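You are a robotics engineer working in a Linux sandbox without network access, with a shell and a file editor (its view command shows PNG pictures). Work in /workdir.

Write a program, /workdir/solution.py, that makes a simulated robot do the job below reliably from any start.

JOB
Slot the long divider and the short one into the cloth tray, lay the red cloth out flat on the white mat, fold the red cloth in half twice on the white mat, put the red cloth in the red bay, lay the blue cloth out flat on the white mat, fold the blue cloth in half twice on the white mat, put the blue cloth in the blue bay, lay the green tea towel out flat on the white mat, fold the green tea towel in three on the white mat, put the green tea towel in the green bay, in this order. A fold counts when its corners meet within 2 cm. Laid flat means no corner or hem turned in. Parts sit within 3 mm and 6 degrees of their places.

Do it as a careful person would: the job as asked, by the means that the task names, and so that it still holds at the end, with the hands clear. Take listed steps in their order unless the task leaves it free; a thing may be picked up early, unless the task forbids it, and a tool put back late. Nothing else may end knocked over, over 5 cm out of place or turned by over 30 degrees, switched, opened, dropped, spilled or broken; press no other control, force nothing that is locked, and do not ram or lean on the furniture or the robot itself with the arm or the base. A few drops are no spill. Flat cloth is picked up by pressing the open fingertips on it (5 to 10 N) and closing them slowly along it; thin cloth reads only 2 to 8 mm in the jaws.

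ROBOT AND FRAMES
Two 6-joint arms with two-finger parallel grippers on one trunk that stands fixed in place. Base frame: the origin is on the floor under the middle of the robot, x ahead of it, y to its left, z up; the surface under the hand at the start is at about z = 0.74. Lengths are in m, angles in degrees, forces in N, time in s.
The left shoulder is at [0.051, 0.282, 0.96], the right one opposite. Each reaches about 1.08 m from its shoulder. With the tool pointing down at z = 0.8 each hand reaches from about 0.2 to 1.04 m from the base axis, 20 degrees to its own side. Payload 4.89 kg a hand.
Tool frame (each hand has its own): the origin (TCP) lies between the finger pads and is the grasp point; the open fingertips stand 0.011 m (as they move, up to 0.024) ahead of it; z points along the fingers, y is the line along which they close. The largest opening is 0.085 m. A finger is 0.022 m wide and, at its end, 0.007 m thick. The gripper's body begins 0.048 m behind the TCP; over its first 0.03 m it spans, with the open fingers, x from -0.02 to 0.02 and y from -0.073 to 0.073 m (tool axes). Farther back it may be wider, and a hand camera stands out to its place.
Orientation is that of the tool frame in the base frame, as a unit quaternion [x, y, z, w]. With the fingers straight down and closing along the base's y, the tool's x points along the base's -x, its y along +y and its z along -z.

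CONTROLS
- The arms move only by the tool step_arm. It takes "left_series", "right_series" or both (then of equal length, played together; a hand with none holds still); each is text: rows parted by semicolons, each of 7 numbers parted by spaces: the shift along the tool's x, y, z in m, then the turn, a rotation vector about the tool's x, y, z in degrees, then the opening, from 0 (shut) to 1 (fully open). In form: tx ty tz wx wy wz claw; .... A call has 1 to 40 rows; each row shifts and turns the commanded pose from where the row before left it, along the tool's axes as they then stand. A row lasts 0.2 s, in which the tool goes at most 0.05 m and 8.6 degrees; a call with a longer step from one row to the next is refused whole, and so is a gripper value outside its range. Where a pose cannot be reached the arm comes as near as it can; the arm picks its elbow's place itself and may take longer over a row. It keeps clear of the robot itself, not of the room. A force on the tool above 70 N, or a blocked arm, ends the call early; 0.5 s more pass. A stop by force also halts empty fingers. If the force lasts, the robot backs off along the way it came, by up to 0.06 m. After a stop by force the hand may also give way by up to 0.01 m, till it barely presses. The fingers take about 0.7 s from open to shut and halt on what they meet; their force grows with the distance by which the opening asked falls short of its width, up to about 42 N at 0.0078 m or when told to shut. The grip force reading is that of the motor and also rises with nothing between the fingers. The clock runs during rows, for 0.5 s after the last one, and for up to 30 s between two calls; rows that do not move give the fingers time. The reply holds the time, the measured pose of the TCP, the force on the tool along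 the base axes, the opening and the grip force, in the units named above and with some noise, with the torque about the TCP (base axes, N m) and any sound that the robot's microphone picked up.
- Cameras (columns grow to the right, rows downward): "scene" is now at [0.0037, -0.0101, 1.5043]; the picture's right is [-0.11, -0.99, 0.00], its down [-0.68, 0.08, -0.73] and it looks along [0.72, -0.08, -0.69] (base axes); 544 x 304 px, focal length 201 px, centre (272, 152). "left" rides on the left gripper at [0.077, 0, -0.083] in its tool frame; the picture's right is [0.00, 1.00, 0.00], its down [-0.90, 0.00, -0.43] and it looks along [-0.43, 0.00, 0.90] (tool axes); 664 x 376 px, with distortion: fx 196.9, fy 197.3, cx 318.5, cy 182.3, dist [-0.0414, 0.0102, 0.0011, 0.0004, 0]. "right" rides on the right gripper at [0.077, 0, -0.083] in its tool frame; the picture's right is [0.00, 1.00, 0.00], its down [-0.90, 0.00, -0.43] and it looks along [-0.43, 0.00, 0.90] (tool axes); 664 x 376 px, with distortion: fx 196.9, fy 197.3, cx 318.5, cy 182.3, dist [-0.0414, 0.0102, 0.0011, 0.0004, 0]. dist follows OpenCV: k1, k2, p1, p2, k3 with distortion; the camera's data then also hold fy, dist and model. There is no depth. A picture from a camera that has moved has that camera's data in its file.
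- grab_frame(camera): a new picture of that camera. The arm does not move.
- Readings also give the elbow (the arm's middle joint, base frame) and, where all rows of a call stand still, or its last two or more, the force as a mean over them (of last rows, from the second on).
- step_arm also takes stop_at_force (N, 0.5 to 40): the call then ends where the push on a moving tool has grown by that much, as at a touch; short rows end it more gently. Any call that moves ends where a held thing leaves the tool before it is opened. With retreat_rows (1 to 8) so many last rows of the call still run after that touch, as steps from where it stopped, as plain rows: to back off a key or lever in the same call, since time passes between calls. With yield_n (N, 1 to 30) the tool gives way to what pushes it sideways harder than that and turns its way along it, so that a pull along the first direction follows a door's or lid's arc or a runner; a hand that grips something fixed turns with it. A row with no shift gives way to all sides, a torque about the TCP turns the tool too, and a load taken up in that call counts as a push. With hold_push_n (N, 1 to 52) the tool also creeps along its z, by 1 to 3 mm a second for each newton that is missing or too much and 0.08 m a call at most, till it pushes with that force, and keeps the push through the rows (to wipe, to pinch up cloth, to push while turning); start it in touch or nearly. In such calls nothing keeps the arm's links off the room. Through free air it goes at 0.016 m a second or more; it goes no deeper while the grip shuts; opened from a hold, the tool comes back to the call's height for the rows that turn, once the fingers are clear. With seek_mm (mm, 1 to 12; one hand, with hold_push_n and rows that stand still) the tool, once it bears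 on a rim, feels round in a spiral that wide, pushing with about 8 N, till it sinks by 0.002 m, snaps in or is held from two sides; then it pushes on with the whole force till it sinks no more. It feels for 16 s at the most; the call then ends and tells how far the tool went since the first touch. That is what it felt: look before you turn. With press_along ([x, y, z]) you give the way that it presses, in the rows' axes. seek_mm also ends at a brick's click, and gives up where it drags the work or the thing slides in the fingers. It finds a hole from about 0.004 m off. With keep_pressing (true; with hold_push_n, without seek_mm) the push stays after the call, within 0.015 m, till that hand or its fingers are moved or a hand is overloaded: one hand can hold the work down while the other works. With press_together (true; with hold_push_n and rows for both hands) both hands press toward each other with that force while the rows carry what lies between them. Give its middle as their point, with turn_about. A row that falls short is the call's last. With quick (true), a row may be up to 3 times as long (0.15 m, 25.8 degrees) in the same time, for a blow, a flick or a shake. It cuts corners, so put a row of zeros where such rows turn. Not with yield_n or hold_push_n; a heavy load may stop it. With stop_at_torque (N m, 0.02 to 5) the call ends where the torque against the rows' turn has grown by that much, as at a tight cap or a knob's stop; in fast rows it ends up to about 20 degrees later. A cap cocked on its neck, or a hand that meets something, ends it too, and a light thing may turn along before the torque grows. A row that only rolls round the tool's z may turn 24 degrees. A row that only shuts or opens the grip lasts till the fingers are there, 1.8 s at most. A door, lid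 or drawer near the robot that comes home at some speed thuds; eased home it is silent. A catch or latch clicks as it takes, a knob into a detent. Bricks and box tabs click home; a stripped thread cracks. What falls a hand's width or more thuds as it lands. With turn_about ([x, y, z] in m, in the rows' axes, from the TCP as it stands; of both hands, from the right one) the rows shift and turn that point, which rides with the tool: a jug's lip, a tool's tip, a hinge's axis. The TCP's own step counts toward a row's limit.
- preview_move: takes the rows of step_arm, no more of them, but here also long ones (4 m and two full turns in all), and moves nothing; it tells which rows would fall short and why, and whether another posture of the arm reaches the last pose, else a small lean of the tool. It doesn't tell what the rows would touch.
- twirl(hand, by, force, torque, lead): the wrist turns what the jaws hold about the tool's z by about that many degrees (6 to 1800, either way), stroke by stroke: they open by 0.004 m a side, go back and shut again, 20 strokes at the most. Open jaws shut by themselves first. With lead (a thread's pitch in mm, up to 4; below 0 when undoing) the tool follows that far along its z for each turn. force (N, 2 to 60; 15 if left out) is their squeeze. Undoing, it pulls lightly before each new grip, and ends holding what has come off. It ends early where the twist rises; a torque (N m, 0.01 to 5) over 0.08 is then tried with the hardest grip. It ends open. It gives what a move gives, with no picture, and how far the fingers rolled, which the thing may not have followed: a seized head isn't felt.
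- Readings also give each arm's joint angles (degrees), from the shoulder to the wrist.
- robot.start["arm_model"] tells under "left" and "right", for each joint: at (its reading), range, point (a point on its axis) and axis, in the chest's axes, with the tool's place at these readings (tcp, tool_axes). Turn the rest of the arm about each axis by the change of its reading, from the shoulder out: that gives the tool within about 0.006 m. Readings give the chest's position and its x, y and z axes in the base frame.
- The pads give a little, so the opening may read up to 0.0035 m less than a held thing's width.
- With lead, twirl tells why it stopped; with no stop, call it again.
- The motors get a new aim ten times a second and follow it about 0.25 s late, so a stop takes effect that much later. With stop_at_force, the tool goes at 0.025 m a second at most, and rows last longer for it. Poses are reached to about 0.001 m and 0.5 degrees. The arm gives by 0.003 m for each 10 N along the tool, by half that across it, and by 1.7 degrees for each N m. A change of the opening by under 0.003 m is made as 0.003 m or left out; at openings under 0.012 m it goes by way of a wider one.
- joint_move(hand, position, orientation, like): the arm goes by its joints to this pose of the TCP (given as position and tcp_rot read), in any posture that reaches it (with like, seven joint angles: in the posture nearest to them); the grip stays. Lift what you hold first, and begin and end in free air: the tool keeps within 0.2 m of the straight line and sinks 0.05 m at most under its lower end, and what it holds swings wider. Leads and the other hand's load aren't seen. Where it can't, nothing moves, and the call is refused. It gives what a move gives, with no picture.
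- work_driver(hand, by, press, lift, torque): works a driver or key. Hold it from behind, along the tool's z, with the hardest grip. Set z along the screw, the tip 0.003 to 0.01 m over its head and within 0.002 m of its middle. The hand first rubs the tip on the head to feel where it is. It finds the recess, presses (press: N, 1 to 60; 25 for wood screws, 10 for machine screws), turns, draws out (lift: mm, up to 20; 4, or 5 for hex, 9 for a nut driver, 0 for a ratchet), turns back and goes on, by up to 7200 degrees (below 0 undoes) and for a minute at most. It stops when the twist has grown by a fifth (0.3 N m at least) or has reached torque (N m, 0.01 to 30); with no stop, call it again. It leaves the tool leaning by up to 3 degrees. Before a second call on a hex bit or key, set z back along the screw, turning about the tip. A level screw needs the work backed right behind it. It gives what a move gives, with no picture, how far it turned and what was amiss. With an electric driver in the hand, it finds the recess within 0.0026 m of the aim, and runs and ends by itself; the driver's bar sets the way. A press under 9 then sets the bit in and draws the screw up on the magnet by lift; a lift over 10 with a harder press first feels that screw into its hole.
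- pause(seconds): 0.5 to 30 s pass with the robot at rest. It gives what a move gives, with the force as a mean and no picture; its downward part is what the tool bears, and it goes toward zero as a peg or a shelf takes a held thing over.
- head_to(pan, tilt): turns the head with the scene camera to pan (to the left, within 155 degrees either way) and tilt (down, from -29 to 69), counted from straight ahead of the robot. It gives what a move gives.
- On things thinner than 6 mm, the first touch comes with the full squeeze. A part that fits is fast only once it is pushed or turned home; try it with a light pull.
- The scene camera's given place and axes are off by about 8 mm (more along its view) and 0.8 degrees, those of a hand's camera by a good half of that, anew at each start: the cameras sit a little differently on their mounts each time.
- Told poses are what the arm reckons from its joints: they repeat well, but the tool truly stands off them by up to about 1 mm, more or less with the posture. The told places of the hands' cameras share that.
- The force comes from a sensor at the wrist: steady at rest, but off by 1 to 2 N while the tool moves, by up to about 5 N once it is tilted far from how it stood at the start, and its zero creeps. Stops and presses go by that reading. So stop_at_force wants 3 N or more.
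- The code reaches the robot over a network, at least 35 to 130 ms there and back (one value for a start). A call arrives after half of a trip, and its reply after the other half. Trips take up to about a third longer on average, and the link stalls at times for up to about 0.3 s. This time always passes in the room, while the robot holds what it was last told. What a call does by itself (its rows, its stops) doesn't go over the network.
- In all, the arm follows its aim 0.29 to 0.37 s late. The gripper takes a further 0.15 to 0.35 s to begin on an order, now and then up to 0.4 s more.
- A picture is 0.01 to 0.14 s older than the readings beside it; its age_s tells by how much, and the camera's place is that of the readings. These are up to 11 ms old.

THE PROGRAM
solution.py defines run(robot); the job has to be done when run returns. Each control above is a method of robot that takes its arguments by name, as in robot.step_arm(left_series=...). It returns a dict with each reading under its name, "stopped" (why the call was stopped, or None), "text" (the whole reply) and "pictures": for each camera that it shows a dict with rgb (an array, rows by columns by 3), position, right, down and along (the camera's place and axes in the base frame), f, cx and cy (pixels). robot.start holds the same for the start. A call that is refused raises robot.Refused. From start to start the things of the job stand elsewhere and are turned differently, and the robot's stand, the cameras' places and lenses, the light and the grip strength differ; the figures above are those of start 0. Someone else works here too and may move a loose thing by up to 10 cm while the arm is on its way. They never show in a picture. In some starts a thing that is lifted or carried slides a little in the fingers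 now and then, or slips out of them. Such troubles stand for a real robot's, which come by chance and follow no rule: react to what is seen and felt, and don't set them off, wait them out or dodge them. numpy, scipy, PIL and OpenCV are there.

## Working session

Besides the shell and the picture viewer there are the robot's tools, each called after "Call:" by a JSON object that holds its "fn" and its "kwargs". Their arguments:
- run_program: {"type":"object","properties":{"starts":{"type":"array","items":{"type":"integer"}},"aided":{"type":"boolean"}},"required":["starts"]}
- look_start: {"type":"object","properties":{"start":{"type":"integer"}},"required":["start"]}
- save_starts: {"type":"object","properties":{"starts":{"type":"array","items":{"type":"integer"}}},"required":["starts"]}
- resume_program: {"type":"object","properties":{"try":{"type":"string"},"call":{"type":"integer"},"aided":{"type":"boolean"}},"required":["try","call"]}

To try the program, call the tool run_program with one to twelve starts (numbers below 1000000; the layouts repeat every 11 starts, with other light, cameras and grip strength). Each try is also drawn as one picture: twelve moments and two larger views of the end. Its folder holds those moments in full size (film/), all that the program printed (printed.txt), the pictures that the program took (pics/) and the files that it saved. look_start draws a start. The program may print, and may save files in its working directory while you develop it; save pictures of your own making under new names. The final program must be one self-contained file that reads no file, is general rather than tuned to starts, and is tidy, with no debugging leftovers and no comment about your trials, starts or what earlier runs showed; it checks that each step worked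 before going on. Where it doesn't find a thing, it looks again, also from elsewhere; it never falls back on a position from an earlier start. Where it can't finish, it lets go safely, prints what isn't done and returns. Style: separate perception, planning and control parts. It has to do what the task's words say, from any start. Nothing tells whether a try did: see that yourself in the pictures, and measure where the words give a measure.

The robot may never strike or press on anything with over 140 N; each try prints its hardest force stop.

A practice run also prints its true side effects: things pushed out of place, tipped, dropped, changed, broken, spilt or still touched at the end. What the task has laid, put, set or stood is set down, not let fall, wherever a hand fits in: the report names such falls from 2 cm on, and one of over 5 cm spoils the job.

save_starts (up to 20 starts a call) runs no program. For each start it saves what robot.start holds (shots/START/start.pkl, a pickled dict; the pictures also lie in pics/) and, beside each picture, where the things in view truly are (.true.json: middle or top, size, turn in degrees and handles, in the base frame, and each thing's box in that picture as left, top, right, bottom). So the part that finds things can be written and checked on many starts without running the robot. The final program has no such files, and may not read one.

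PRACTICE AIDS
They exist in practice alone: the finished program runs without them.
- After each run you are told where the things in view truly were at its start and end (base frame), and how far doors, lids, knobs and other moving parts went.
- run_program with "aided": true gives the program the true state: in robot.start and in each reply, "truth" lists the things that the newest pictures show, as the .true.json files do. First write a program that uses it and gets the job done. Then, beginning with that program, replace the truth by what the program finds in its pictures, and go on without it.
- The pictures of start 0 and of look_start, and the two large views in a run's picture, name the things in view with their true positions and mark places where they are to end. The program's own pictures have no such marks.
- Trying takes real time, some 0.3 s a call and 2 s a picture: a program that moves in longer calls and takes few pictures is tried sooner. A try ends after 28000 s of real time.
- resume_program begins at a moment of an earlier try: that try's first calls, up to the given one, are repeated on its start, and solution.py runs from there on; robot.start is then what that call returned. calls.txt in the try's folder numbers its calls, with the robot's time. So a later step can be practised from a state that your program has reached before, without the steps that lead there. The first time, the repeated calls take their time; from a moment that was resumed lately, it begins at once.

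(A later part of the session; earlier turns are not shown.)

```bash
cd /workdir; cat dev/p2d_parts.py dev/p3a_parts.py
```

```text
# --- Tray and dividers ---------------------------------------------------------------

PLATE_HEIGHT, PLATE_THICKNESS = 0.05, 0.003
TRAY_FLOOR, TRAY_RIM, STAND_FLOOR = 0.004, 0.035, 0.006     # heights over the table
LABEL_SIZE = (0.040, 0.110)
BAYS = {"red": (-0.0775, 0.08), "blue": (-0.0775, -0.08), "green": (0.0815, 0.0)}   # a label lies in each bay's middle


@dataclass
class Panel:
    """A flat rectangle of a thing, by its corners in the thing's own frame; its colour may also be "dark"."""
    corners: np.ndarray
    colour: str
    thickness: float = 0.0


@dataclass
class Divider:
    """A plate whose x runs along it and whose z is up; seat is its place in the frame of the tray's floor."""
    name: str
    length: float
    seat: Pose

    @property
    def panel(self):
        signs = np.array([[1, 0, 1], [-1, 0, 1], [-1, 0, -1], [1, 0, -1]])
        return Panel(signs * [self.length / 2, 0, PLATE_HEIGHT / 2], "dark", PLATE_THICKNESS)


def label(colour):
    signs = np.array([[1, 1, 0], [-1, 1, 0], [-1, -1, 0], [1, -1, 0]])
    return Panel(at_height(BAYS[colour], 0) + signs * at_height(LABEL_SIZE, 0) / 2, colour)


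def clear_of_fingers(picture):
    """The part of a hand's picture that its own open fingers leave free, whatever it shows."""
    rows, columns = np.indices(picture.rgb.shape[:2])
    aside, down = abs(columns - picture.centre[0]) / picture.focal[0], (rows - picture.centre[1]) / picture.focal[1]
    return (down < 0.08) | ((down < 0.58) & ((aside < 0.18 + 0.5 * down) | (aside > 0.5 + 1.2 * down)))


def strength(picture, colour):
    """From 0 to 1, how much each pixel shows a colour, or the dividers' dark grey."""
    if colour != "dark":
        return np.clip(colour_score(picture.rgb, colour) / 3.5, 0, 1)
    level = cv2.GaussianBlur(picture.rgb.max(axis=2), (0, 0), 0.6)
    tinted = np.maximum.reduce([colour_score(picture.rgb, c) for c in BAYS]) > 1.2
    return np.where(tinted, 0.0, np.clip((165 - level) / 125, 0, 1))


def sight_edge(picture, image, a, b, centre, search):
    """Rays to where the image falls off going outward over the edge from a to b, and how many places were in view."""
    along = unit(b - a)
    spots = a + np.arange(0.007, length(b - a) - 0.006, 0.006)[:, None] * along
    outward = unit(np.cross(along, spots - picture.pose.p))
    outward *= np.sign(outward[0] @ (a - centre))
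    step = length(centre - picture.pose.p) / picture.focal[0] / 3
    count = int(search / step) + 8
    points = spots[:, None] + outward[:, None] * (np.arange(-count, count + 1) * step)[None, :, None]
    profiles = np.mean([picture.sample(image, points + shift * along, np.nan) for shift in (-0.002, 0, 0.002)], axis=0)
    falls = -ndimage.gaussian_filter1d(profiles, 2.0, axis=1, order=1)
    found, shown = [], np.isfinite(profiles[:, count - 7:count + 8]).all(axis=1)
    for k in np.flatnonzero(shown):
        profile, fall = profiles[k], np.nan_to_num(falls[k])
        inside, outside = np.roll(profile, 6), np.roll(profile, -6)
        fits = (inside > 0.55) & (inside - outside > 0.25) & (fall > np.maximum(np.roll(fall, 1), 0)) & (fall >= np.roll(fall, -1))
        fits[:7] = fits[-7:] = False
        if fits.any():
            index = int(np.argmax(fits * fall / (1 + (np.arange(len(fall)) / count - 1) ** 2)))
            found.append(unit(spots[k] + outward[k] * (peak_near(fall, index) - count) * step - picture.pose.p))
    return np.array(found), int(shown.sum())


def fit_pose(pictures, panels, pose, spread, searches=(0.012, 0.006, 0.003, 0.002)):
    """Moves a thing's pose until its panels' edges meet those in the pictures.

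    spread tells how far it may shift along and turn about its own axes. Returns the pose and, for each edge,
    the share of its places in view that agree, which is nan where no picture shows it.
    """
    edges = [(panel, k) for panel in panels for k in range(4)]
    images = [{colour: np.where(clear_of_fingers(p), strength(p, colour), np.nan) for colour in {q.colour for q in panels}}
              for p in pictures]
    spread, x = np.r_[spread, 0.0005], np.zeros(7)       # the last number is how far blur swells the panels

    def placed(edge, x):
        panel, k = edges[edge]
        corners = pose @ small_pose(x) @ panel.corners
        return corners[k], corners[(k + 1) % 4], corners.mean(axis=0), panel

    def misses(sighting, x):
        edge, eye, rays = sighting
        a, b, centre, panel = placed(edge, x)
        outward = unit(np.cross(b - a, rays))
        outward *= np.sign(outward[0] @ (a - centre))
        return outward @ (a - eye) + x[6] + panel.thickness / 2 * abs(outward @ unit(np.cross(b - a, centre - a)))

    for search in searches:
        sightings, shown = [], np.zeros(len(edges))
        for (picture, image), edge in itertools.product(zip(pictures, images), range(len(edges))):
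            a, b, centre, panel = placed(edge, x)
            rays, count = sight_edge(picture, image[panel.colour], a, b, centre, search + panel.thickness / 2)
            shown[edge] += count
            sightings += [(edge, picture.pose.p, rays)] * (len(rays) > 0)
        if not sightings:
            return pose, np.where(shown > 2, 0.0, np.nan)
        x = optimize.least_squares(lambda x: np.concatenate([misses(s, x) / (search / 4) for s in sightings] + [x / spread]),
                                   x, x_scale=spread, loss="soft_l1", max_nfev=25).x
    agree = np.zeros(len(edges))
    for sighting in sightings:
        agree[sighting[0]] += (abs(misses(sighting, x)) < 0.0018).sum()
    return pose @ small_pose(x), np.where(shown > 2, agree / np.maximum(shown, 1), np.nan)


def best_matches(layers, grid, shapes, yaws, count=1):
    """(place, yaw) of the best matches of a pattern on a grid; shapes gives its weights, a function of x and y, for each layer."""
    cells, found = Grid((0.0, 0.0), 60.5 * grid.cell, grid.cell).points(0.0)[..., :2] + grid.cell / 2, []
    for yaw in yaws:
        x, y = np.moveaxis(cells @ turn(UP, yaw)[:2, :2], -1, 0)
        score = sum(cv2.filter2D(layer.astype(np.float32), -1, shape(x, y).astype(np.float32), borderType=cv2.BORDER_CONSTANT)
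                    for layer, shape in zip(layers, shapes))
        for _ in range(count):
            _, top, _, pixel = cv2.minMaxLoc(score)
            found.append((top, grid.to_world(pixel), yaw))
            cv2.circle(score, pixel, int(0.015 / grid.cell), -1.0, -1)
    matches = []
    for _, place, yaw in sorted(found, key=lambda match: -match[0]):
        if all(length(place - other) > 0.015 or abs(wrap(yaw - was, 180)) > 12 for other, was in matches):
            matches.append((place, yaw))
    return matches[:count]


def evenly(mask):
    return mask / max(mask.sum(), 1)


def find_tray(pictures, near, colours):
    """The pose of the tray's floor from the labels of these colours, or None."""
    grid, z = Grid(near.p, 0.27, 0.003), TABLE_Z + TRAY_FLOOR
    layers = [np.clip(colour_map(pictures, colour, grid, z)[0], 0, 2) for colour in colours]

    def shape(middle):
        def weights(x, y):
            beyond = np.maximum(abs(x - middle[0]) - LABEL_SIZE[0] / 2, abs(y - middle[1]) - LABEL_SIZE[1] / 2)
            return evenly(beyond < 0) - evenly((beyond > 0) & (beyond < 0.015))
        return weights

    (place, yaw), = best_matches(layers, grid, [shape(BAYS[c]) for c in colours], bearing(near.R[:, 0]) + np.arange(-30, 31, 3))
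    pose, agree = fit_pose(pictures, [label(c) for c in colours], Pose(at_height(place, z), turn(UP, yaw)),
                           [0.01, 0.01, 0.001, 0.05, 0.05, 3], (0.005, 0.003, 0.002))
    return Pose(at_height(pose.p, z), turn(UP, bearing(pose.R[:, 0]))) if (agree > 0.6).sum() > 2 * len(colours) else None


def find_divider(pictures, divider, near, half):
    """The pose of a divider that stands on the table or in its stand within half of a place, or None."""
    grid, end = Grid(near, half + divider.length / 2, 0.003), divider.length / 2
    images = [np.where(clear_of_fingers(p), np.clip(2.5 * strength(p, "dark") - 1, 0, 1), np.nan) for p in pictures]

    def dark_at(heights):
        samples = np.array([p.sample(image, grid.points(TABLE_Z + z), np.nan) for p, image in zip(pictures, images) for z in heights])
        return np.nansum(samples, axis=0) / (np.isfinite(samples).sum(axis=0) + 0.2 * len(heights))

    def band(x, y, low, high):
        return evenly((abs(y) < 0.003) & (abs(x) >= low) & (abs(x) < high))

    matches = best_matches([dark_at((0.024, 0.034, 0.044)), dark_at((0.062, 0.068))], grid,
                           [lambda x, y: band(x, y, 0, end) - 0.6 * band(x, y, end + 0.004, end + 0.022),
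                            lambda x, y: -0.7 * band(x, y, 0, end)], np.arange(0, 180, 3), count=3)
    best = (0.0, None)
    for place, yaw in matches:
        pose, agree = fit_pose(pictures, [divider.panel], Pose(at_height(place, TABLE_Z + 0.028), turn(UP, yaw)),
                               [0.01, 0.01, 0.003, 0.1, 0.1, 3])
        top, ends, foot = np.nan_to_num([agree[0], np.fmin(agree[1], agree[3]), agree[2]])
        if top > 0.5 and ends > 0.3 and top + ends + foot > best[0]:
            best = (top + ends + foot, pose)
    return best[1]


# --- Dividers ------------------------------------------------------------------------

BITE = 0.012                # the middle of the pads' bite lies this far ahead of the TCP
CARRY_Z = TABLE_Z + 0.125   # a divider's middle is carried at this height


@dataclass
class Grip:
    """Which hand holds a divider, and where its tool stands in the divider's frame."""
    side: str
    tool: Pose

    @property
    def bite(self):
        return self.tool @ [0, 0, BITE]

    def suits_slotting(self):
        return self.side == "right" and abs(self.bite[0]) < 0.05 and self.tool.R[2, 2] < -0.85 and self.bite[2] > -0.005


def face_grip(side, along, lean, flip):
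    """A grip on both faces just under the top edge; lean swings the wrist out towards the divider's positive end."""
    R = turn([0, 1, 0], lean) @ tool_down(flip)
    return Grip(side, Pose(np.array([along, 0, PLATE_HEIGHT / 2 - 0.013]) - BITE * R[:, 2], R))


def upright(pose):
    return Pose(pose.p, turn(UP, bearing(pose.R[:, 0])))


class DividerPlanner:
    """Chooses the grips on a divider and the ways along which it is carried."""

    def __init__(self, reach, bench):
        self.reach, self.bench = reach, bench

    @staticmethod
    def end_grips(side, divider):
        """(cost, grip) near the ends, leaning outwards, which leaves the middle free for the other hand."""
        return [(((lean - 42) / 30) ** 2, face_grip(side, end * (divider.length / 2 - 0.017), end * lean, flip))
                for end in (1, -1) for lean in (42, 50, 34, 58, 26, 66, 18, 10) for flip in (0, 180)]

    @staticmethod
    def slotting_grips(divider):
        """(cost, grip) of the right hand near the middle, clear of the ribs that the long divider has there."""
        least = 0.024 if divider.length > 0.2 else 0.0
        return [((off / 0.02) ** 2 + (lean / 12) ** 2, face_grip("right", end * (least + off), end * lean, flip))
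                for end in (1, -1) for off in (0.0, 0.01, 0.02) for lean in (0, 12, 24) for flip in (0, 180)]

    def way(self, grip, start, goal):
        """The tool's poses for carrying a divider from one pose to another without dipping it, or None."""
        swing = wrap(bearing(goal.R[:, 0]) - bearing(start.R[:, 0]))
        for swing in (swing, swing - 360 * np.sign(swing)):
            count = max(2, int(abs(swing) / 15) + 1, int(length(goal.p - start.p) / 0.06) + 1)
            tipped = Pose(start.p, turn(UP, -swing) @ goal.R)
            poses = [Pose(start.p + k * (goal.p - start.p), turn(UP, k * swing) @ start.towards(tipped, k).R) @ grip.tool
                     for k in np.linspace(0, 1, count + 1)]
            rolls = [self.reach.arms[grip.side].posture(pose).wrist_roll for pose in poses]
            if all(self.reach.fits(grip.side, pose, 0.002) for pose in poses[1:]) and abs(np.diff(rolls)).max() < 90:
                return poses[1:]
        return None

    def lifted(self, grip, pose):
        """The poses through which a gripped divider rises out of its stand and up to the height for carrying."""
        inward = at_height(unit((self.reach.arms[grip.side].base - pose.p)[:2]), 0)
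        return [pose.raised(0.022), Pose(at_height(pose.p, CARRY_Z), pose.R).shifted(0.025 * inward)]

    def can_lift(self, grip, pose):
        return all(self.reach.fits(grip.side, p @ grip.tool, 0.003) for p in [pose] + self.lifted(grip, pose))

    def tipped(self, grip, pose):
        """The divider's pose in this grip; where it stands too far off for an upright hand, the grip tips it."""
        for tip in sorted(range(-45, 46, 3), key=abs):
            spin = turn([1, 0, 0], tip)
            held = pose @ Pose(grip.bite - spin @ grip.bite, spin)
            tool = held @ grip.tool
            if (self.reach.fits(grip.side, tool.backed(0.05)) and self.can_lift(grip, held)
                    and self.reach.clear_above(grip.side, tool, TABLE_Z + 0.025)):
                return held
        return None

    def righted(self, grip, pose):
        """(cost, pose) to which a divider's stand can be drawn, by little, so that this grip holds the divider upright."""
        inward = at_height(unit((self.reach.arms[grip.side].base - pose.p)[:2]), 0)
        moves = [(max(shift / 0.05, abs(spin) / 30), shift, spin) for shift in np.arange(0, 0.04, 0.004) for spin in range(-24, 25, 3)]
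        for cost, shift, spin in sorted(moves):
            drawn = Pose(pose.p + shift * inward, turn(UP, spin) @ pose.R)
            if self.can_lift(grip, drawn):
                return 40 * cost, drawn
        return np.inf, pose

    def pick(self, divider, pose, in_stand):
        """(grip, the divider's poses from being gripped to being lifted) for a standing divider."""
        options = []
        for cost, grip in (option for side in SIDES for option in self.end_grips(side, divider)):
            held = self.tipped(grip, pose)
            if held:
                tip = held.angle_to(pose)
                extra, free = self.righted(grip, pose) if in_stand and tip > 4 else (0.0, held)
                options.append((cost + extra + tip / 2 + 8 * (grip.side == "right"), grip, [held, free] + self.lifted(grip, free)))
        for cost, grip, poses in sorted(options, key=lambda option: option[0]):
            if cost < np.inf and self.handover(divider, grip, poses[-1]):
                return grip, poses
        raise Setback(f"the {divider.name} is out of reach")

    def handover(self, divider, grip, pose):
        """(the giver's way, the other hand's grip) for passing on a divider that is held at this pose, or None."""
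        taker = other_side(grip.side)
        wanted = self.slotting_grips(divider) if taker == "right" else self.end_grips(taker, divider)
        wanted = [(cost, w) for cost, w in wanted if abs(w.bite[0] - grip.bite[0]) > 0.055 and w.bite[0] * grip.bite[0] <= 0]
        options = []
        for (cost, take), yaw, shift in itertools.product(wanted, range(0, 360, 15), (0.0, 0.1)):
            ends = heading(yaw)[1] * np.sign(grip.bite[0] - take.bite[0]) * (1 if grip.side == "left" else -1)
            if ends > 0.2:
                swing = wrap(yaw - bearing(pose.R[:, 0]))
                options.append((cost + 3 * (1 - ends) + (swing / 120) ** 2 + 5 * shift, take, yaw, shift))
        for _, take, yaw, shift in sorted(options, key=lambda option: option[0]):
            meet = Pose(np.array([self.bench.mat[0], max(self.bench.mat[1], -0.2) + shift, CARRY_Z]), turn(UP, yaw))
            tools = {grip.side: meet @ grip.tool, taker: meet @ take.tool}
            if (all(self.reach.fits(s, p) and self.reach.fits(s, p.backed(0.06)) for s, p in tools.items())
                    and self.reach.apart(tools) > 0.018):
                way = self.way(grip, pose, meet)
                if way:
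                    return way, take
        return None

    def to_seat(self, divider, grip, pose, tray):
        """(the tool's way to over the divider's seat, that seat the right way round for this grip)."""
        seats = [tray @ divider.seat @ Pose(np.zeros(3), turn(UP, flip)) for flip in (0, 180)]
        for seat in sorted(seats, key=pose.angle_to):
            way = self.way(grip, pose, Pose(at_height(seat.p, CARRY_Z), seat.R))
            if way and self.reach.fits(grip.side, seat @ grip.tool):
                return way, seat
        raise Setback(f"there is no way to bring the {divider.name} to its slots")
```

```bash
cd /workdir; cat dev/p4_ctl.py dev/p4b_mover.py dev/p4c_parts.py
```

```text
# ======================================================================================
# Control
# ======================================================================================

ROW_SHIFT, ROW_TURN, ROW_TIME, MAX_ROWS = 0.048, 8.4, 0.2, 40


class Hands:
    """The two arms: turns poses into rows, plays them and keeps the newest readings."""

    def __init__(self, robot):
        self.robot = robot
        self.state = dict(robot.start)
        self.claw = {s: min(1.0, self.opening(s) / MAX_OPENING) for s in SIDES}
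        self.mount = {s: None for s in SIDES}

    def pose(self, side):
        return Pose(np.array(self.state[side + "_position"], float),
                    Rotation.from_quat(self.state[side + "_tcp_rot"]).as_matrix())

    def poses(self):
        return {side: self.pose(side) for side in SIDES}

    def opening(self, side):
        return float(self.state[side + "_opening"])

    def force(self, side):
        return np.array(self.state[side + "_force"], float)

    def torque(self, side):
        return np.array(self.state[side + "_ft_torque"], float)

    def call(self, control, **arguments):
        try:
            reply = getattr(self.robot, control)(**arguments)
        except self.robot.Refused as refusal:
            raise Setback(f"the robot refused a move: {refusal}") from None
        self.state.update(reply)
        return reply

    def look(self, camera):
        return Picture(self.call("grab_frame", camera=camera)["pictures"][camera], self.mount.get(camera))

    def wait(self, seconds):
        self.call("pause", seconds=seconds)

    def play(self, tracks, **options):
        """Plays, for each hand, a list of (pose, claw) with one entry a row; returns why it stopped, or None."""
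        rows = {}
        for side, track in tracks.items():
            here, rows[side] = self.pose(side), []
            for pose, claw in track:
                step = here.inverse() @ pose
                spin = Rotation.from_matrix(step.R).as_rotvec(degrees=True)
                rows[side].append(" ".join(f"{v:.5f}" for v in (*step.p, *spin, np.clip(claw, 0, 1))))
                here = pose
        count = len(next(iter(rows.values())))
        for first in range(0, count, MAX_ROWS):
            series = {side + "_series": "; ".join(r[first:first + MAX_ROWS]) for side, r in rows.items()}
            reply = self.call("step_arm", **series, **options)
            for side, track in tracks.items():
                self.claw[side] = track[min(first + MAX_ROWS, count) - 1][1]
            if reply["stopped"]:
                return reply["stopped"]
        return None

    def move(self, *legs, **options):
        """Moves through legs; each is a dict of a pose and a claw ("left", "left_claw", ...), "speed" or "rows"."""
        sides = [s for s in SIDES if any(s in leg or s + "_claw" in leg for leg in legs)]
        here = {s: (self.pose(s), self.claw[s]) for s in sides}
        tracks = {s: [] for s in sides}
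        stride = 2.9 if options.get("quick") else 1.0
        for leg in legs:
            goal = {s: (leg.get(s, here[s][0]), leg.get(s + "_claw", here[s][1])) for s in sides}
            shift = min(ROW_SHIFT * stride, leg.get("speed", 1.0) * ROW_TIME)
            count = max(leg.get("rows", 1), *(int(np.ceil(max(
                length(goal[s][0].p - here[s][0].p) / shift,
                here[s][0].angle_to(goal[s][0]) / (ROW_TURN * stride)))) for s in sides))
            for s in sides:
                (a, claw_a), (b, claw_b) = here[s], goal[s]
                tracks[s] += [(a.towards(b, k / count), claw_a + (claw_b - claw_a) * k / count)
                              for k in range(1, count + 1)]
            here = goal
        return self.play(tracks, **options)

    def nudge(self, steps, **options):
        """Plays, for each hand, rows of (shift in the base frame, claw), counted from the commanded pose."""
        tracks = {}
        for side, rows in steps.items():
            shifts = np.cumsum([shift for shift, _ in rows], axis=0)
            tracks[side] = [(self.pose(side).shifted(shift), claw) for shift, (_, claw) in zip(shifts, rows)]
        return self.play(tracks, **options)


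class Mover:
    """Planned motion of the hands through free air."""

    def __init__(self, hands, reach):
        self.hands, self.reach = hands, reach

    def legs(self, goal, start=None, **extra):
        points = self.reach.route(start or self.hands.poses(), goal)
        if points is None:
            raise Setback("there is no free way for the hands")
        return [dict(point, **extra) for point in points]

    def go(self, goal, settle=False, **extra):
        stopped = self.hands.move(*self.legs(goal, **extra), *[dict(rows=2)] * settle)
        if stopped:
            raise Setback(f"a move was cut short: {stopped}")

    def rest_pose(self, side):
        y = 0.36 if side == "left" else max(-0.36, self.reach.wall_y + 0.22)
        return Pose(np.array([0.48, y, 1.02]), tool_down(0))

    def rest(self, *sides):
        self.go({side: self.rest_pose(side) for side in sides})


def mat_views(hands, mover, bench):
    """Pictures of the mat from several sides and heights, for each hand."""
    reach, views = mover.reach, {side: [] for side in SIDES}
    mover.rest("left")
    for side in SIDES[::-1]:
        base = reach.arms[side].base[:2]
        out = unit(bench.mat - base)
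        radius = min(length(bench.mat - base) - 0.02, 0.82)
        for yaw, height, tilt, back, aside in ((-115, 0.30, 0, 0, 0), (-45, 0.13, 0, 0, -0.12), (-20, 0.15, 0, 0, 0.12),
                                               (20, 0.26, 28, 0.1, 0), (115, 0.2, 0, 0, 0)):
            place = at_height(base + (radius - back) * out + [0, aside], bench.mat_z + height)
            pose = reach.lean(side, Pose(place, tilted(reach.outward(side, place) + yaw, tilt * out)))
            if pose:
                mover.go({side: pose}, settle=True, **{side + "_claw": 1.0})
                views[side].append(hands.look(side))
        mover.rest(side)
    return views


def survey(hands, mover):
    """Finds the mat from high above, then calibrates the hands' cameras on it; returns the Bench."""
    for aside in (None, 0.0, -0.12, 0.12):
        if aside is not None:
            mover.go({side: Pose(np.array([0.55, aside + y, 1.1]), tool_down(0)) for side, y in zip(SIDES, (0.15, -0.2))})
        bench = find_mat([hands.look(side) for side in SIDES])
        if bench is None:
            continue
        mover.reach.wall_y = bench.mat[1] - WALL_FROM_MAT
        mounts, bench, misfit = calibrate(mat_views(hands, mover, bench), bench)
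        if misfit < 0.001:
            hands.mount = mounts
            mover.reach.wall_y = bench.mat[1] - WALL_FROM_MAT
            return bench
    raise Setback("the white mat was not found")


class DividerHandler:
    """Finds the dividers, picks them up, passes them to the right hand and slots them into the tray."""

    def __init__(self, hands, mover, bench):
        self.hands, self.mover, self.bench = hands, mover, bench
        self.reach = mover.reach
        self.planner = DividerPlanner(self.reach, bench)
        self.tray = Pose(at_height(bench.mat + turn(UP, bench.yaw)[:2, :2] @ [0.03, -0.37], TABLE_Z), turn(UP, bench.yaw))

    def note(self, tag, *things):
        pass

    def look_at(self, side, target, bearings, **how):
        """A picture of the target from this hand, or none if it has no place to look from."""
        pose = self.reach.viewpoint(side, target, bearings, self.hands.pose(other_side(side)), **how)
        if pose is None:
            return []
        self.mover.go({side: pose}, settle=True, **{side + "_claw": 1.0})
        return [self.hands.look(side)]

    def look_at_face(self, side, pose, askew=0.0, **how):
        facing = wrap(bearing(pose.R[:, 1]), 180)
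        return self.look_at(side, pose.p, [facing + askew + k for k in (0, 15, -15, 30, -30, 50, -50)], **how)

    def look_at_tray(self, colours, bearings=(0,)):
        """Updates the tray's pose from the labels of these colours; returns the pictures."""
        pictures = []
        for yaw, distance in [(yaw, 0.24) for yaw in bearings] + [(25, 0.34), (-25, 0.34)]:
            pictures += self.look_at("right", self.tray.p, [yaw, yaw - 15, yaw + 15], distance=distance, steepness=72)
            tray = len(pictures) >= len(bearings) and find_tray(pictures, self.tray, colours)
            if tray:
                self.tray = tray
                return pictures
        raise Setback("the tray was not found")

    def locate(self, divider):
        """The pose of a standing divider: first from afar, then from close by."""
        self.mover.rest(*SIDES)
        for ahead, aside in ((0.27, 0.25), (0.1, -0.05), (0.27, 0.45)):
            middle = at_height(self.bench.mat + [ahead, aside], TABLE_Z)
            pictures = [p for yaw in (-25, 20) for p in self.look_at("left", middle, [yaw, yaw - 20, yaw - 40], distance=0.4, steepness=62)]
            pose = pictures and find_divider(pictures, divider, middle, 0.25)
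            if pose:
                pictures = self.look_at_face("left", pose, 20, steepness=40) + self.look_at_face("left", pose, -20, steepness=70)
                pose = pictures and find_divider(pictures, divider, pose.p, 0.12)
            if pose:
                return pose
        raise Setback(f"the {divider.name} was not found")

    def check_grip(self, divider, side):
        if not 0.0008 < self.hands.opening(side) < 0.006:
            raise Setback(f"the {side} hand does not hold the {divider.name}")

    def close_on(self, divider, side, tool):
        """Brings the open fingers over a divider's edge, feeling their way, and shuts them."""
        hands, claw = self.hands, {side + "_claw": 0.34}
        self.mover.go({side: tool.backed(0.07)}, **claw)
        hands.move({side: tool.backed(0.032)}, dict(rows=2))
        if hands.move({side: tool.backed(-0.002)}, stop_at_force=5):
            hands.move({side: tool.backed(0.07)})
            raise Setback(f"the fingers met something on their way to the {divider.name}")
        hands.move({side: tool, side + "_claw": 0.12, "rows": 5}, {side + "_claw": 0.0})
        self.check_grip(divider, side)

    def carry(self, divider, grip, tools, speed=0.14):
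        stopped = self.hands.move(*[{grip.side: tool, "speed": speed} for tool in tools], dict(rows=2))
        self.check_grip(divider, grip.side)
        if stopped:
            raise Setback(f"carrying the {divider.name} was cut short: {stopped}")

    def held_pose(self, grip):
        return self.hands.pose(grip.side) @ grip.tool.inverse()

    def measure(self, divider, grip):
        """The grip as the other hand's camera sees it."""
        pose, pictures = self.held_pose(grip), []
        for askew in (0, 25, -25):
            pictures += self.look_at_face(other_side(grip.side), pose, askew)
            self.check_grip(divider, grip.side)
            seen, agree = fit_pose(pictures, [divider.panel], pose, [0.01, 0.0002, 0.01, 0.1, 6, 0.1], (0.025, 0.012, 0.006, 0.003, 0.002))
            self.note("measured", divider, seen, agree)
            if np.fmax(agree[1], agree[3]) > 0.5 and agree[2] > 0.6:
                shift = pose.inverse() @ seen
                slipped = Pose(shift.p * [1, 0, 1], turn([0, 1, 0], np.degrees(np.arctan2(shift.R[0, 2], shift.R[2, 2]))))
                return Grip(grip.side, slipped.inverse() @ grip.tool)
        raise Setback(f"the {divider.name} is not to be seen in the hand")

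    def pick(self, divider):
        pose = self.locate(divider)
        self.note("located", divider, pose)
        grip, poses = self.planner.pick(divider, pose, in_stand=pose.p[2] > TABLE_Z + PLATE_HEIGHT / 2 + STAND_FLOOR / 2)
        if grip.side == "right":
            self.mover.rest("left")
        self.close_on(divider, grip.side, poses[0] @ grip.tool)
        self.note("gripped", divider, poses[0])
        self.carry(divider, grip, [pose @ grip.tool for pose in poses[1:3]], speed=0.04)
        self.carry(divider, grip, [poses[3] @ grip.tool])
        return grip

    def hand_over(self, divider, grip):
        """Passes the divider to the other hand; returns that hand's grip."""
        self.mover.rest(other_side(grip.side))
        for _ in range(3):
            plan = self.planner.handover(divider, grip, self.held_pose(grip))
            if plan is None:
                raise Setback(f"the {divider.name} cannot be passed on")
            way, take = plan
            self.carry(divider, grip, way)
            expected, grip = self.held_pose(grip), self.measure(divider, grip)
            if length(expected.p - self.held_pose(grip).p) < 0.012:
                break
        self.close_on(divider, take.side, self.held_pose(grip) @ take.tool)
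        self.hands.move({grip.side + "_claw": 0.4}, {grip.side: self.hands.pose(grip.side).backed(0.07)})
        return take

    def insert(self, divider, grip):
        """Lowers the divider into its slots, trying beside its aim where it meets the rim, and presses it home."""
        hands, side = self.hands, grip.side
        way, seat = self.planner.to_seat(divider, grip, self.held_pose(grip), self.tray)
        self.carry(divider, grip, way + [seat.raised(0.04) @ grip.tool])
        along = 0.0
        for aside in (0.0, 0.0, 0.002, -0.002, 0.0, 0.002, -0.002):
            aim = seat.shifted(seat.R @ [along, aside, 0])
            self.carry(divider, grip, [aim.raised(0.037) @ grip.tool], speed=0.05)
            self.carry(divider, grip, [aim.raised(0.036) @ grip.tool], speed=0.05)
            self.note("over", divider, self.held_pose(grip))
            force, torque = hands.force(side), hands.torque(side)
            hands.move({side: aim.raised(-0.004) @ grip.tool, "speed": 0.015}, stop_at_force=8)
            left = self.held_pose(grip).p[2] - seat.p[2]
            lever = -(hands.torque(side) - torque) @ seat.R[:, 1] / max((hands.force(side) - force)[2], 1.0)
            self.note("down", divider, self.held_pose(grip), left, lever, hands.force(side) - force)
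            if left < 0.022:
                break
            along -= 0.002 * np.sign(lever)
        else:
            raise Setback(f"the {divider.name} does not find its slots")
        hands.nudge({side: [(-0.001 * UP, 0.0)] * int(left * 1000 + 8)}, stop_at_force=15)
        self.note("pressed", divider, self.held_pose(grip), hands.force(side) - force)
        hands.move({side + "_claw": 0.3}, {side: hands.pose(side).raised(0.08)})

    def seated(self, divider):
        """Whether the divider is seen to sit in its slots."""
        pictures = self.look_at_tray(list(BAYS), (-35, 40))
        seat = self.tray @ divider.seat
        pose, agree = fit_pose(pictures, [divider.panel], seat, [0.003, 0.005, 0.005, 1, 2, 2], (0.008, 0.004, 0.002))
        self.note("seated", divider, pose, agree, (seat.inverse() @ pose).p, pose.angle_to(seat))
        return agree[0] > 0.6 and np.linalg.norm((pose @ divider.panel.corners - seat @ divider.panel.corners)[:2], axis=1).max() < 0.003

    def slot(self, divider):
        self.look_at_tray(list(BAYS), (0, 80, -80))
        grip = self.pick(divider)
        for _ in range(4):
            if not grip.suits_slotting():
                grip = self.hand_over(divider, grip)
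        grip = self.measure(divider, grip)
        self.mover.rest("left")
        self.insert(divider, grip)
        return self.seated(divider)
```

```bash
cd /workdir; cat dev/p2b_cloth.py dev/p2c_bench.py dev/p3_plan.py
```

```text
# --- Cloth ---------------------------------------------------------------------------

FREE_ROWS = 195     # a hand's picture shows no part of its own open gripper above this row


def unhidden(picture):
    """Where a hand's picture is not covered by its own black gripper."""
    bright = cv2.GaussianBlur(picture.rgb.max(axis=2), (0, 0), 1.0)
    tinted = np.maximum.reduce([colour_score(picture.rgb, c) for c in ("red", "green", "blue")]) > 1
    hidden = (bright < 110) & ~tinted
    hidden[:FREE_ROWS] = False
    hidden = cv2.morphologyEx(hidden.astype(np.uint8), cv2.MORPH_OPEN, np.ones((5, 5), np.uint8))
    return cv2.dilate(hidden, np.ones((7, 7), np.uint8)) == 0


def colour_map(pictures, colour, grid, z):
    """The colour's score on a level plane: the least of the pictures that show a place, 0 where none does."""
    points = grid.points(z)
    scores = [np.where(p.sample(unhidden(p), points) > 0.99, p.sample(colour_score(p.rgb, colour), points), np.inf)
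              for p in pictures]
    score = np.min(scores, axis=0)
    return np.where(np.isfinite(score), score, 0.0), np.isfinite(score)


@dataclass
class Edge:
    """A straight stretch of an outline, by its first and last index."""
    first: int
    last: int
    middle: np.ndarray
    along: np.ndarray


@dataclass
class Corner:
    """Where two edges of an outline meet; arms holds the points along which it runs on smoothly, behind and ahead."""
    at: np.ndarray
    inward: np.ndarray
    angle: float
    bluntness: float
    arms: tuple

    @property
    def likeness(self):
        """From 0 to 1, how much it looks like one of the cloth's own corners lying open."""
        shorter = min(length(arm[-1] - self.at) for arm in self.arms)
        return float(np.exp(-((self.angle - 90) / 24) ** 2) * np.interp(self.bluntness, [0.004, 0.016], [1, 0.2])
                     * np.interp(shorter, [0.025, 0.08], [0.5, 1]))


class Outline:
    """The outline of a cloth seen from above, as points 1 mm apart that run anticlockwise."""

    def __init__(self, mask, grid, whole):
        self.mask, self.grid, self.whole = mask, grid, whole
        contour = max(cv2.findContours(mask.astype(np.uint8), cv2.RETR_EXTERNAL, cv2.CHAIN_APPROX_NONE)[0], key=len)
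        points = ndimage.gaussian_filter1d(grid.to_world(contour[:, 0]), 1.5, axis=0, mode="wrap")
        if cv2.contourArea(points.astype(np.float32), oriented=True) < 0:
            points = points[::-1]
        points = np.vstack([points, points[:1]])
        run = np.r_[0, np.cumsum(np.linalg.norm(np.diff(points, axis=0), axis=1))]
        marks = np.arange(0, run[-1], 0.001)
        self.points = np.stack([np.interp(marks, run, points[:, k]) for k in (0, 1)], -1)
        self.area = float(mask.sum()) * grid.cell ** 2
        self.centre = grid.to_world(np.argwhere(mask).mean(axis=0)[::-1])

    def stretch(self, first, last):
        """The points from one index to another, going round."""
        count = len(self.points)
        return self.points[np.arange(first, first + (last - first) % count + 1) % count]

    def covers(self, xy):
        px = np.clip(np.round(self.grid.to_pixels(xy)).astype(int), 0, self.grid.count - 1)
        return self.mask[px[..., 1], px[..., 0]]

    def edges(self):
        knots = cv2.approxPolyDP((self.points * 1000).astype(np.float32), 4.0, True)[:, 0] / 1000
        knots = sorted(int(np.argmin(np.linalg.norm(self.points - k, axis=1))) for k in knots)
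        found = []
        for first, last in zip(knots, np.roll(knots, -1)):
            part = self.stretch(first, last)
            if len(part) >= 24:
                part = part[len(part) // 8:-len(part) // 8]
                along = np.linalg.svd(part - part.mean(axis=0), full_matrices=False)[2][0]
                found.append(Edge(first, int(last), part.mean(axis=0), along * np.sign(along @ (part[-1] - part[0]))))
        return found

    def corners(self):
        edges, count = self.edges(), len(self.points)

        def joint(k):
            a, b = edges[k % len(edges)], edges[(k + 1) % len(edges)]
            return wrap(bearing(b.along) - bearing(a.along)), (b.first - a.last) % count

        def smooth(k):
            return abs(joint(k)[0]) < 24 and joint(k)[1] < 24

        found = []
        for k, (a, b) in enumerate(zip(edges, edges[1:] + edges[:1])):
            bend, gap = joint(k)
            if not 45 < bend < 160 or gap > 60:
                continue
            back = next((n for n in range(len(edges)) if not smooth(k - 1 - n)), 0)
            on = next((n for n in range(len(edges)) if not smooth(k + 1 + n)), 0)
            apex = a.middle + a.along * ((b.middle - a.middle) @ left_of(b.along)) / (a.along @ left_of(b.along))
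            miss = np.linalg.norm(self.points - apex, axis=1).min()
            arms = (self.stretch(edges[(k - back) % len(edges)].first, a.last)[::-1],
                    self.stretch(b.first, edges[(k + 1 + on) % len(edges)].last))
            inward = unit(b.along - a.along)
            found.append(Corner(apex + inward * max(0.0, miss - 0.004), inward, 180 - bend, float(miss), arms))
        return found

    def quad(self):
        """The four corners, anticlockwise, of the straight-sided shape that fits the outline best."""
        corners = cv2.boxPoints(cv2.minAreaRect(self.points.astype(np.float32) * 1000)).astype(float) / 1000
        if cv2.contourArea(corners.astype(np.float32), oriented=True) < 0:
            corners = corners[::-1]
        for _ in range(2):
            along = unit(np.roll(corners, -1, axis=0) - corners)
            nearest = np.argmin([abs((self.points - c) @ left_of(u)) for c, u in zip(corners, along)], axis=0)
            lines = []
            for k in range(4):
                part = self.points[nearest == k]
                part = part[len(part) // 10:] if len(part) > 10 else corners[[k, (k + 1) % 4]]
                fit = cv2.fitLine((part * 1000).astype(np.float32), cv2.DIST_HUBER, 0, 0.01, 0.01)[:, 0].astype(float)
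                lines.append((fit[2:] / 1000, fit[:2] if abs(fit[:2] @ along[k]) > 0.9 else along[k]))
            corners = np.array([p + u * ((q - p) @ left_of(v)) / (u @ left_of(v))
                                for (p, u), (q, v) in zip(lines[-1:] + lines[:-1], lines)])
        return corners

    def ends(self):
        """The two points that lie farthest apart."""
        hull = cv2.convexHull(self.points.astype(np.float32))[:, 0].astype(float)
        apart = np.linalg.norm(hull[:, None] - hull[None], axis=2)
        return hull[list(np.unravel_index(apart.argmax(), apart.shape))]


def find_outline(pictures, colour, near, z, shun=None):
    """The largest patch of this colour around a place, leaving out the places that shun tells; None if there is none."""
    grid = Grid(near, 0.3, 0.001)
    score, seen = colour_map(pictures, colour, grid, z)
    mask = score > 1
    if shun is not None:
        mask &= ~shun(grid.points(z))
    mask = cv2.morphologyEx(mask.astype(np.uint8), cv2.MORPH_CLOSE, np.ones((3, 3), np.uint8))
    labels, count = ndimage.label(ndimage.binary_fill_holes(mask))
    if count == 0:
        return None
    index = np.arange(1, count + 1)
    areas = ndimage.sum(mask, labels, index) * grid.cell ** 2
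    away = np.linalg.norm(np.array(ndimage.center_of_mass(labels > 0, labels, index)) - grid.count / 2, axis=1) * grid.cell
    best = int(np.argmax(areas * np.exp(-(away / 0.2) ** 2)))
    if areas[best] < 0.003:
        return None
    mask = labels == best + 1
    seen[[0, -1]] = seen[:, [0, -1]] = False
    rim = cv2.dilate(mask.astype(np.uint8), np.ones((5, 5), np.uint8)) > 0
    return Outline(mask, grid, whole=(rim & ~mask & ~seen).sum() < 25)


# --- Bench ---------------------------------------------------------------------------

TABLE_Z, MAT_THICKNESS, MAT_SIZE = 0.74, 0.002, (0.29, 0.38)
WALL_FROM_MAT = 0.56        # the side wall stands this far to the right of the mat's middle


@dataclass
class Bench:
    """Where the fixed things of the job lie."""
    mat: np.ndarray
    yaw: float
    mat_size: np.ndarray
    mat_z: float
    edge_x: float

    def local(self, xy):
        """Places as ahead of and to the left of the mat's middle."""
        return (np.asarray(xy, float)[..., :2] - self.mat) @ turn(UP, self.yaw)[:2, :2]

    def on_mat(self, xy, margin=0.0):
        return (abs(self.local(xy)) < self.mat_size / 2 + margin).all(axis=-1)

    def height_at(self, xy):
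        return self.mat_z - (0.0 if self.on_mat(xy, 0.02) else MAT_THICKNESS)

    def corners(self):
        """The mat's corners, anticlockwise."""
        return self.mat + (self.mat_size / 2 * [[1, 1], [-1, 1], [-1, -1], [1, -1]]) @ turn(UP, self.yaw)[:2, :2].T


def whiteness(picture):
    """From 0 to 1, how far a pixel is the mat's white rather than the table's buff or anything dark."""
    r, _, b = np.moveaxis(cv2.GaussianBlur(picture.rgb, (0, 0), 1.5), -1, 0)
    bright, coolness = np.clip((np.minimum(r, b) - 110) / 40, 0, 1), b / (r + 1)
    buff = np.percentile(coolness[bright > 0.5], 20)
    return np.clip((coolness / buff - 1.03) / 0.06, 0, 1) * bright


def find_mat(pictures):
    """The bench as far as pictures from high above tell it, or None if they show no mat."""
    grid, best = Grid((0.75, 0.0), 0.9, 0.005), (0.0, None, None)
    points = grid.points(TABLE_Z)
    weights = [(p.sample(unhidden(p), points) > 0.99) / np.linalg.norm(points - p.pose.p, axis=2) ** 4 for p in pictures]
    seen = (sum(weights) > 0).astype(np.float32)
    white = (sum(w * p.sample(whiteness(p), points) for w, p in zip(weights, pictures)) / (sum(weights) + 1e-9))
    cells = Grid((0.0025, 0.0025), 0.3025, grid.cell).points(0.0)

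    def mean_over(shape):
        kernel = (shape / shape.sum()).astype(np.float32)
        return cv2.filter2D(white.astype(np.float32), -1, kernel) / np.maximum(cv2.filter2D(seen, -1, kernel), 0.6)

    for yaw in np.arange(-20, 21, 2.0):
        shape = Bench(np.zeros(2), yaw, np.array(MAT_SIZE), TABLE_Z, 0.0)
        inner = shape.on_mat(cells)
        score = mean_over(inner) - 0.8 * mean_over(shape.on_mat(cells, 0.03) & ~inner)
        if score.max() > best[0]:
            best = (score.max(), grid.to_world(cv2.minMaxLoc(score)[3]), yaw)
    score, mat, yaw = best
    return Bench(mat, yaw, np.array(MAT_SIZE), TABLE_Z + MAT_THICKNESS, mat[0] - 0.168) if score > 0.4 else None


def peak_near(profile, index):
    """The place of a peak between the samples of a profile."""
    a, b, c = profile[index - 1:index + 2]
    return index + float(np.clip(0.5 * (a - c) / min(a - 2 * b + c, -1e-9), -1, 1))


def mat_edge_pixels(picture, bench, search):
    """(pixel, number of the side) for places where this picture shows the mat's edge, within search of where it is due."""
    found, corners = [], bench.corners()
    free = unhidden(picture)
    across = np.arange(-search - 0.008, search + 0.008, 0.0005)
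    for k in range(4):
        a, b = corners[k], corners[(k + 1) % 4]
        along, out = unit(b - a), -left_of(unit(b - a))
        for run in np.arange(0.02, length(b - a) - 0.019, 0.015):
            xy = a + (run + np.linspace(-0.007, 0.007, 9))[:, None, None] * along + across[None, :, None] * out
            points = np.dstack([xy, np.full(xy.shape[:2], bench.mat_z)])
            if length(points[4, 0] - picture.pose.p) > 0.55:
                continue
            strip = picture.sample(picture.rgb, points).mean(axis=0)
            seen = picture.sample(free, points).min(axis=0) > 0.99
            fall = -ndimage.gaussian_filter1d(np.log(strip[:, 2] + 1), 3.0, order=1)
            inner, outer = np.roll(strip, 13, axis=0), np.roll(strip, -13, axis=0)
            cooling = inner[:, 2] / (inner[:, 0] + 1) - outer[:, 2] / (outer[:, 0] + 1)
            fits = ((cooling > 0.04) & (cooling < 0.25) & (outer.min(axis=1) > 0.62 * inner.min(axis=1))
                    & (inner.min(axis=1) > 110) & np.roll(seen, 13) & np.roll(seen, -13))
            fits[:15] = fits[-15:] = False
            index = int(np.argmax(fall * fits))
            if fits[index] and fall[index] > 0.004 and fall[index] >= fall[index - 1:index + 2].max():
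                place = a + run * along + np.interp(peak_near(fall, index), np.arange(len(across)), across) * out
                found.append((picture.project(at_height(place, bench.mat_z)), k))
    return found


def small_pose(numbers):
    return Pose(np.array(numbers[:3]), Rotation.from_rotvec(numbers[3:6], degrees=True).as_matrix())


def calibrate(views, bench):
    """Fits the mounts of the hands' cameras and the mat's place to pictures of its edges.

    views holds a list of pictures for each hand. Returns the mounts, the bench and the mean misfit of the edges.
    """
    def unpack(x):
        mounts = {side: small_pose(x[6 * k:6 * k + 6]) for k, side in enumerate(SIDES)}
        return mounts, Bench(x[12:14], x[14], x[15:17], x[17], x[12] - 0.168)

    def misfits(x, sightings):
        mounts, bench = unpack(x)
        corners = bench.corners()
        outward = np.array([-left_of(unit(corners[(k + 1) % 4] - corners[k])) for k in range(4)])
        misses = []
        for side, told, rays, edge in sightings:
            pose = told @ mounts[side]
            rays = rays @ pose.R.T
            facing = ((pose.p[:2] - corners[edge]) * outward[edge]).sum(axis=1) > 0
            hits = pose.p + rays * ((bench.mat_z - 0.6 * MAT_THICKNESS * facing - pose.p[2]) / rays[:, 2])[:, None]
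            misses.append(((hits[:, :2] - corners[edge]) * outward[edge]).sum(axis=1))
        return np.concatenate(misses)

    x = start = np.r_[np.zeros(12), bench.mat, bench.yaw, bench.mat_size, bench.mat_z]
    spread = np.r_[([0.006] * 3 + [0.6] * 3) * 2, 0.03, 0.03, 3, 0.003, 0.003, 0.0003]
    for search in (0.035, 0.008, 0.004):
        mounts, bench = unpack(x)
        sightings = []
        for side, picture in ((side, picture) for side in views for picture in views[side]):
            picture.pose = picture.told @ mounts[side]
            found = mat_edge_pixels(picture, bench, search)
            if found:
                pixels, edge = (np.array(column) for column in zip(*found))
                sightings.append((side, picture.told, picture.rays(pixels) @ picture.pose.R, edge))
        if sum(len(sighting[3]) for sighting in sightings) < 120:
            return mounts, bench, np.inf
        x = optimize.least_squares(lambda x: np.r_[misfits(x, sightings) / (search / 6), (x - start) / spread], x,
                                   x_scale=spread, loss="soft_l1").x
    return *unpack(x), float(np.median(abs(misfits(x, sightings))))


# ======================================================================================
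# Planning
# ======================================================================================

def tilted(yaw, tilt):
    """The tool turned by yaw about the vertical, then with its fingers swung by the level vector tilt (degrees)."""
    return Rotation.from_rotvec([tilt[1], -tilt[0], 0], degrees=True).as_matrix() @ tool_down(yaw)


def yaw_and_tilt(R):
    tilt = unit(R[:2, 2]) * np.degrees(np.arccos(np.clip(-R[2, 2], -1, 1)))
    return bearing(-(Rotation.from_rotvec([-tilt[1], tilt[0], 0], degrees=True).as_matrix() @ R)[:, 0]), tilt


class Reach:
    """Finds poses and ways that the arms can take without meeting each other or the side wall."""

    def __init__(self, arms):
        self.arms = arms
        self.wall_y = -np.inf

    def outward(self, side, p):
        """The bearing of the arm's plane when its hand is over this place."""
        arm = self.arms[side]
        out = (np.asarray(p) - arm.base[:len(p)])[:2]
        return bearing(out) - np.degrees(np.arcsin(np.clip(arm.offset / length(out), -1, 1)))

    def wall_gap(self, posture):
        return float((posture.balls[5:, 1] - posture.radii[5:]).min() - self.wall_y)

    def fits(self, side, pose, slack=0.006):
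        posture = self.arms[side].posture(pose)
        return (posture.slack >= slack and posture.wrist_bend >= 22 and abs(posture.wrist_roll) <= 169
                and self.wall_gap(posture) >= 0.004)

    def lean(self, side, pose, slack=0.012):
        """The pose leant by the least that lets the arm take it, or None."""
        yaw, tilt = yaw_and_tilt(pose.R)
        far = 72 * unit((pose.p - self.arms[side].base)[:2])
        for _ in range(50):
            pose = Pose(pose.p, tilted(yaw, tilt))
            if self.fits(side, pose, slack):
                return pose
            posture = self.arms[side].posture(pose)
            tilt = tilt + 2.0 * (unit(far - tilt) if posture.slack < slack or posture.wrist_bend < 22 else np.array([0, -1]))
            if length(tilt) > 80:
                break
        return None

    def apart(self, poses):
        return gap_between(*(self.arms[s].posture(poses[s]) for s in SIDES))

    def blend(self, side, a, b, share):
        """A pose between two others that keeps the wrist inside its range of roll."""
        (yaw_a, tilt_a), (yaw_b, tilt_b) = yaw_and_tilt(a.R), yaw_and_tilt(b.R)
        out_a, out_b = self.outward(side, a.p), self.outward(side, b.p)
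        yaw_a, yaw_b = out_a + wrap(yaw_a - out_a), out_b + wrap(yaw_b - out_b)
        return Pose(a.p + share * (b.p - a.p), tilted(yaw_a + share * (yaw_b - yaw_a), tilt_a + share * (tilt_b - tilt_a)))

    def way(self, start, goal, clearance=0.0):
        """Way points for the hands in goal from the poses in start, leant where they must be; None if there is no way."""
        count = 1
        for side in goal:
            samples = [self.blend(side, start[side], goal[side], k / 4) for k in range(5)]
            swing = sum(a.angle_to(b) for a, b in zip(samples, samples[1:]))
            count = max(count, int(np.ceil(max(swing / 24, length(goal[side].p - start[side].p) / 0.09))))
        clearance = min(clearance, self.apart(start) - 0.004, self.apart({**start, **goal}) - 0.004)
        points = []
        for k in range(1, count):
            poses = {s: self.lean(s, self.blend(s, start[s], goal[s], k / count), 0.006) for s in goal}
            if None in poses.values() or self.apart({**start, **poses}) < clearance:
                return None
            points.append(poses)
        return points + [dict(goal)]

    def turns(self, start, goal, clearance):
        """A way for both hands together, else for one after the other."""
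        points = self.way(start, goal, clearance)
        for first, second in itertools.permutations(goal, 2):
            if points is None:
                half = {**start, first: goal[first]}
                if self.apart(half) >= clearance:
                    parts = self.way(start, {first: goal[first]}, clearance), self.way(half, {second: goal[second]}, clearance)
                    points = None if None in parts else parts[0] + parts[1]
        return points

    def drawn_back(self, poses, distance):
        """The poses lifted and drawn towards their own shoulders."""
        back = {}
        for side, pose in poses.items():
            home = self.arms[side].base[:2] * [1, 1.3] + [0.25, 0]
            xy = pose.p[:2] + min(distance, length(home - pose.p[:2]) - 0.15) * unit(home - pose.p[:2])
            back[side] = self.lean(side, Pose(at_height(xy, max(pose.p[2], 0.92)), pose.R)) or pose
        return back

    def route(self, start, goal, clearance=0.015):
        """A way from start to goal: straight if that is free, else by way of places nearer the shoulders."""
        points = self.turns(start, goal, clearance)
        for distance in (0.12, 0.25):
            if points is None:
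                stops = [start, self.drawn_back(start, distance), self.drawn_back({**start, **goal}, distance), {**start, **goal}]
                parts = [self.turns(a, b, clearance) for a, b in zip(stops, stops[1:])]
                points = None if None in parts else sum(parts, [])
        return points

    def clear_above(self, side, pose, z):
        """Whether all of the arm but its fingertips stays above this height."""
        posture = self.arms[side].posture(pose)
        return (posture.balls[5:-1, 2] - posture.radii[5:-1]).min() > z

    def viewpoint(self, side, target, bearings, other, distance=0.24, steepness=55):
        """A pose whose camera looks down on the target along the first of these bearings that can be had, or None."""
        for extra, flatter, yaw in itertools.product((0.0, 0.06, 0.14), (0, 10, 20), bearings):
            R = tool_down(yaw, max(0.0, 90 - steepness + flatter - 16))
            sight = tool_down(yaw, 90 - steepness + flatter)[:, 2]
            pose = Pose(target - (distance + extra) * sight - R @ CAMERA_PLACE, R)
            if (self.fits(side, pose, 0.012) and self.clear_above(side, pose, TABLE_Z + 0.1)
                    and pose.p[2] > TABLE_Z + 0.09 and self.apart({side: pose, other_side(side): other}) > 0.035):
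                return pose
        return None
```

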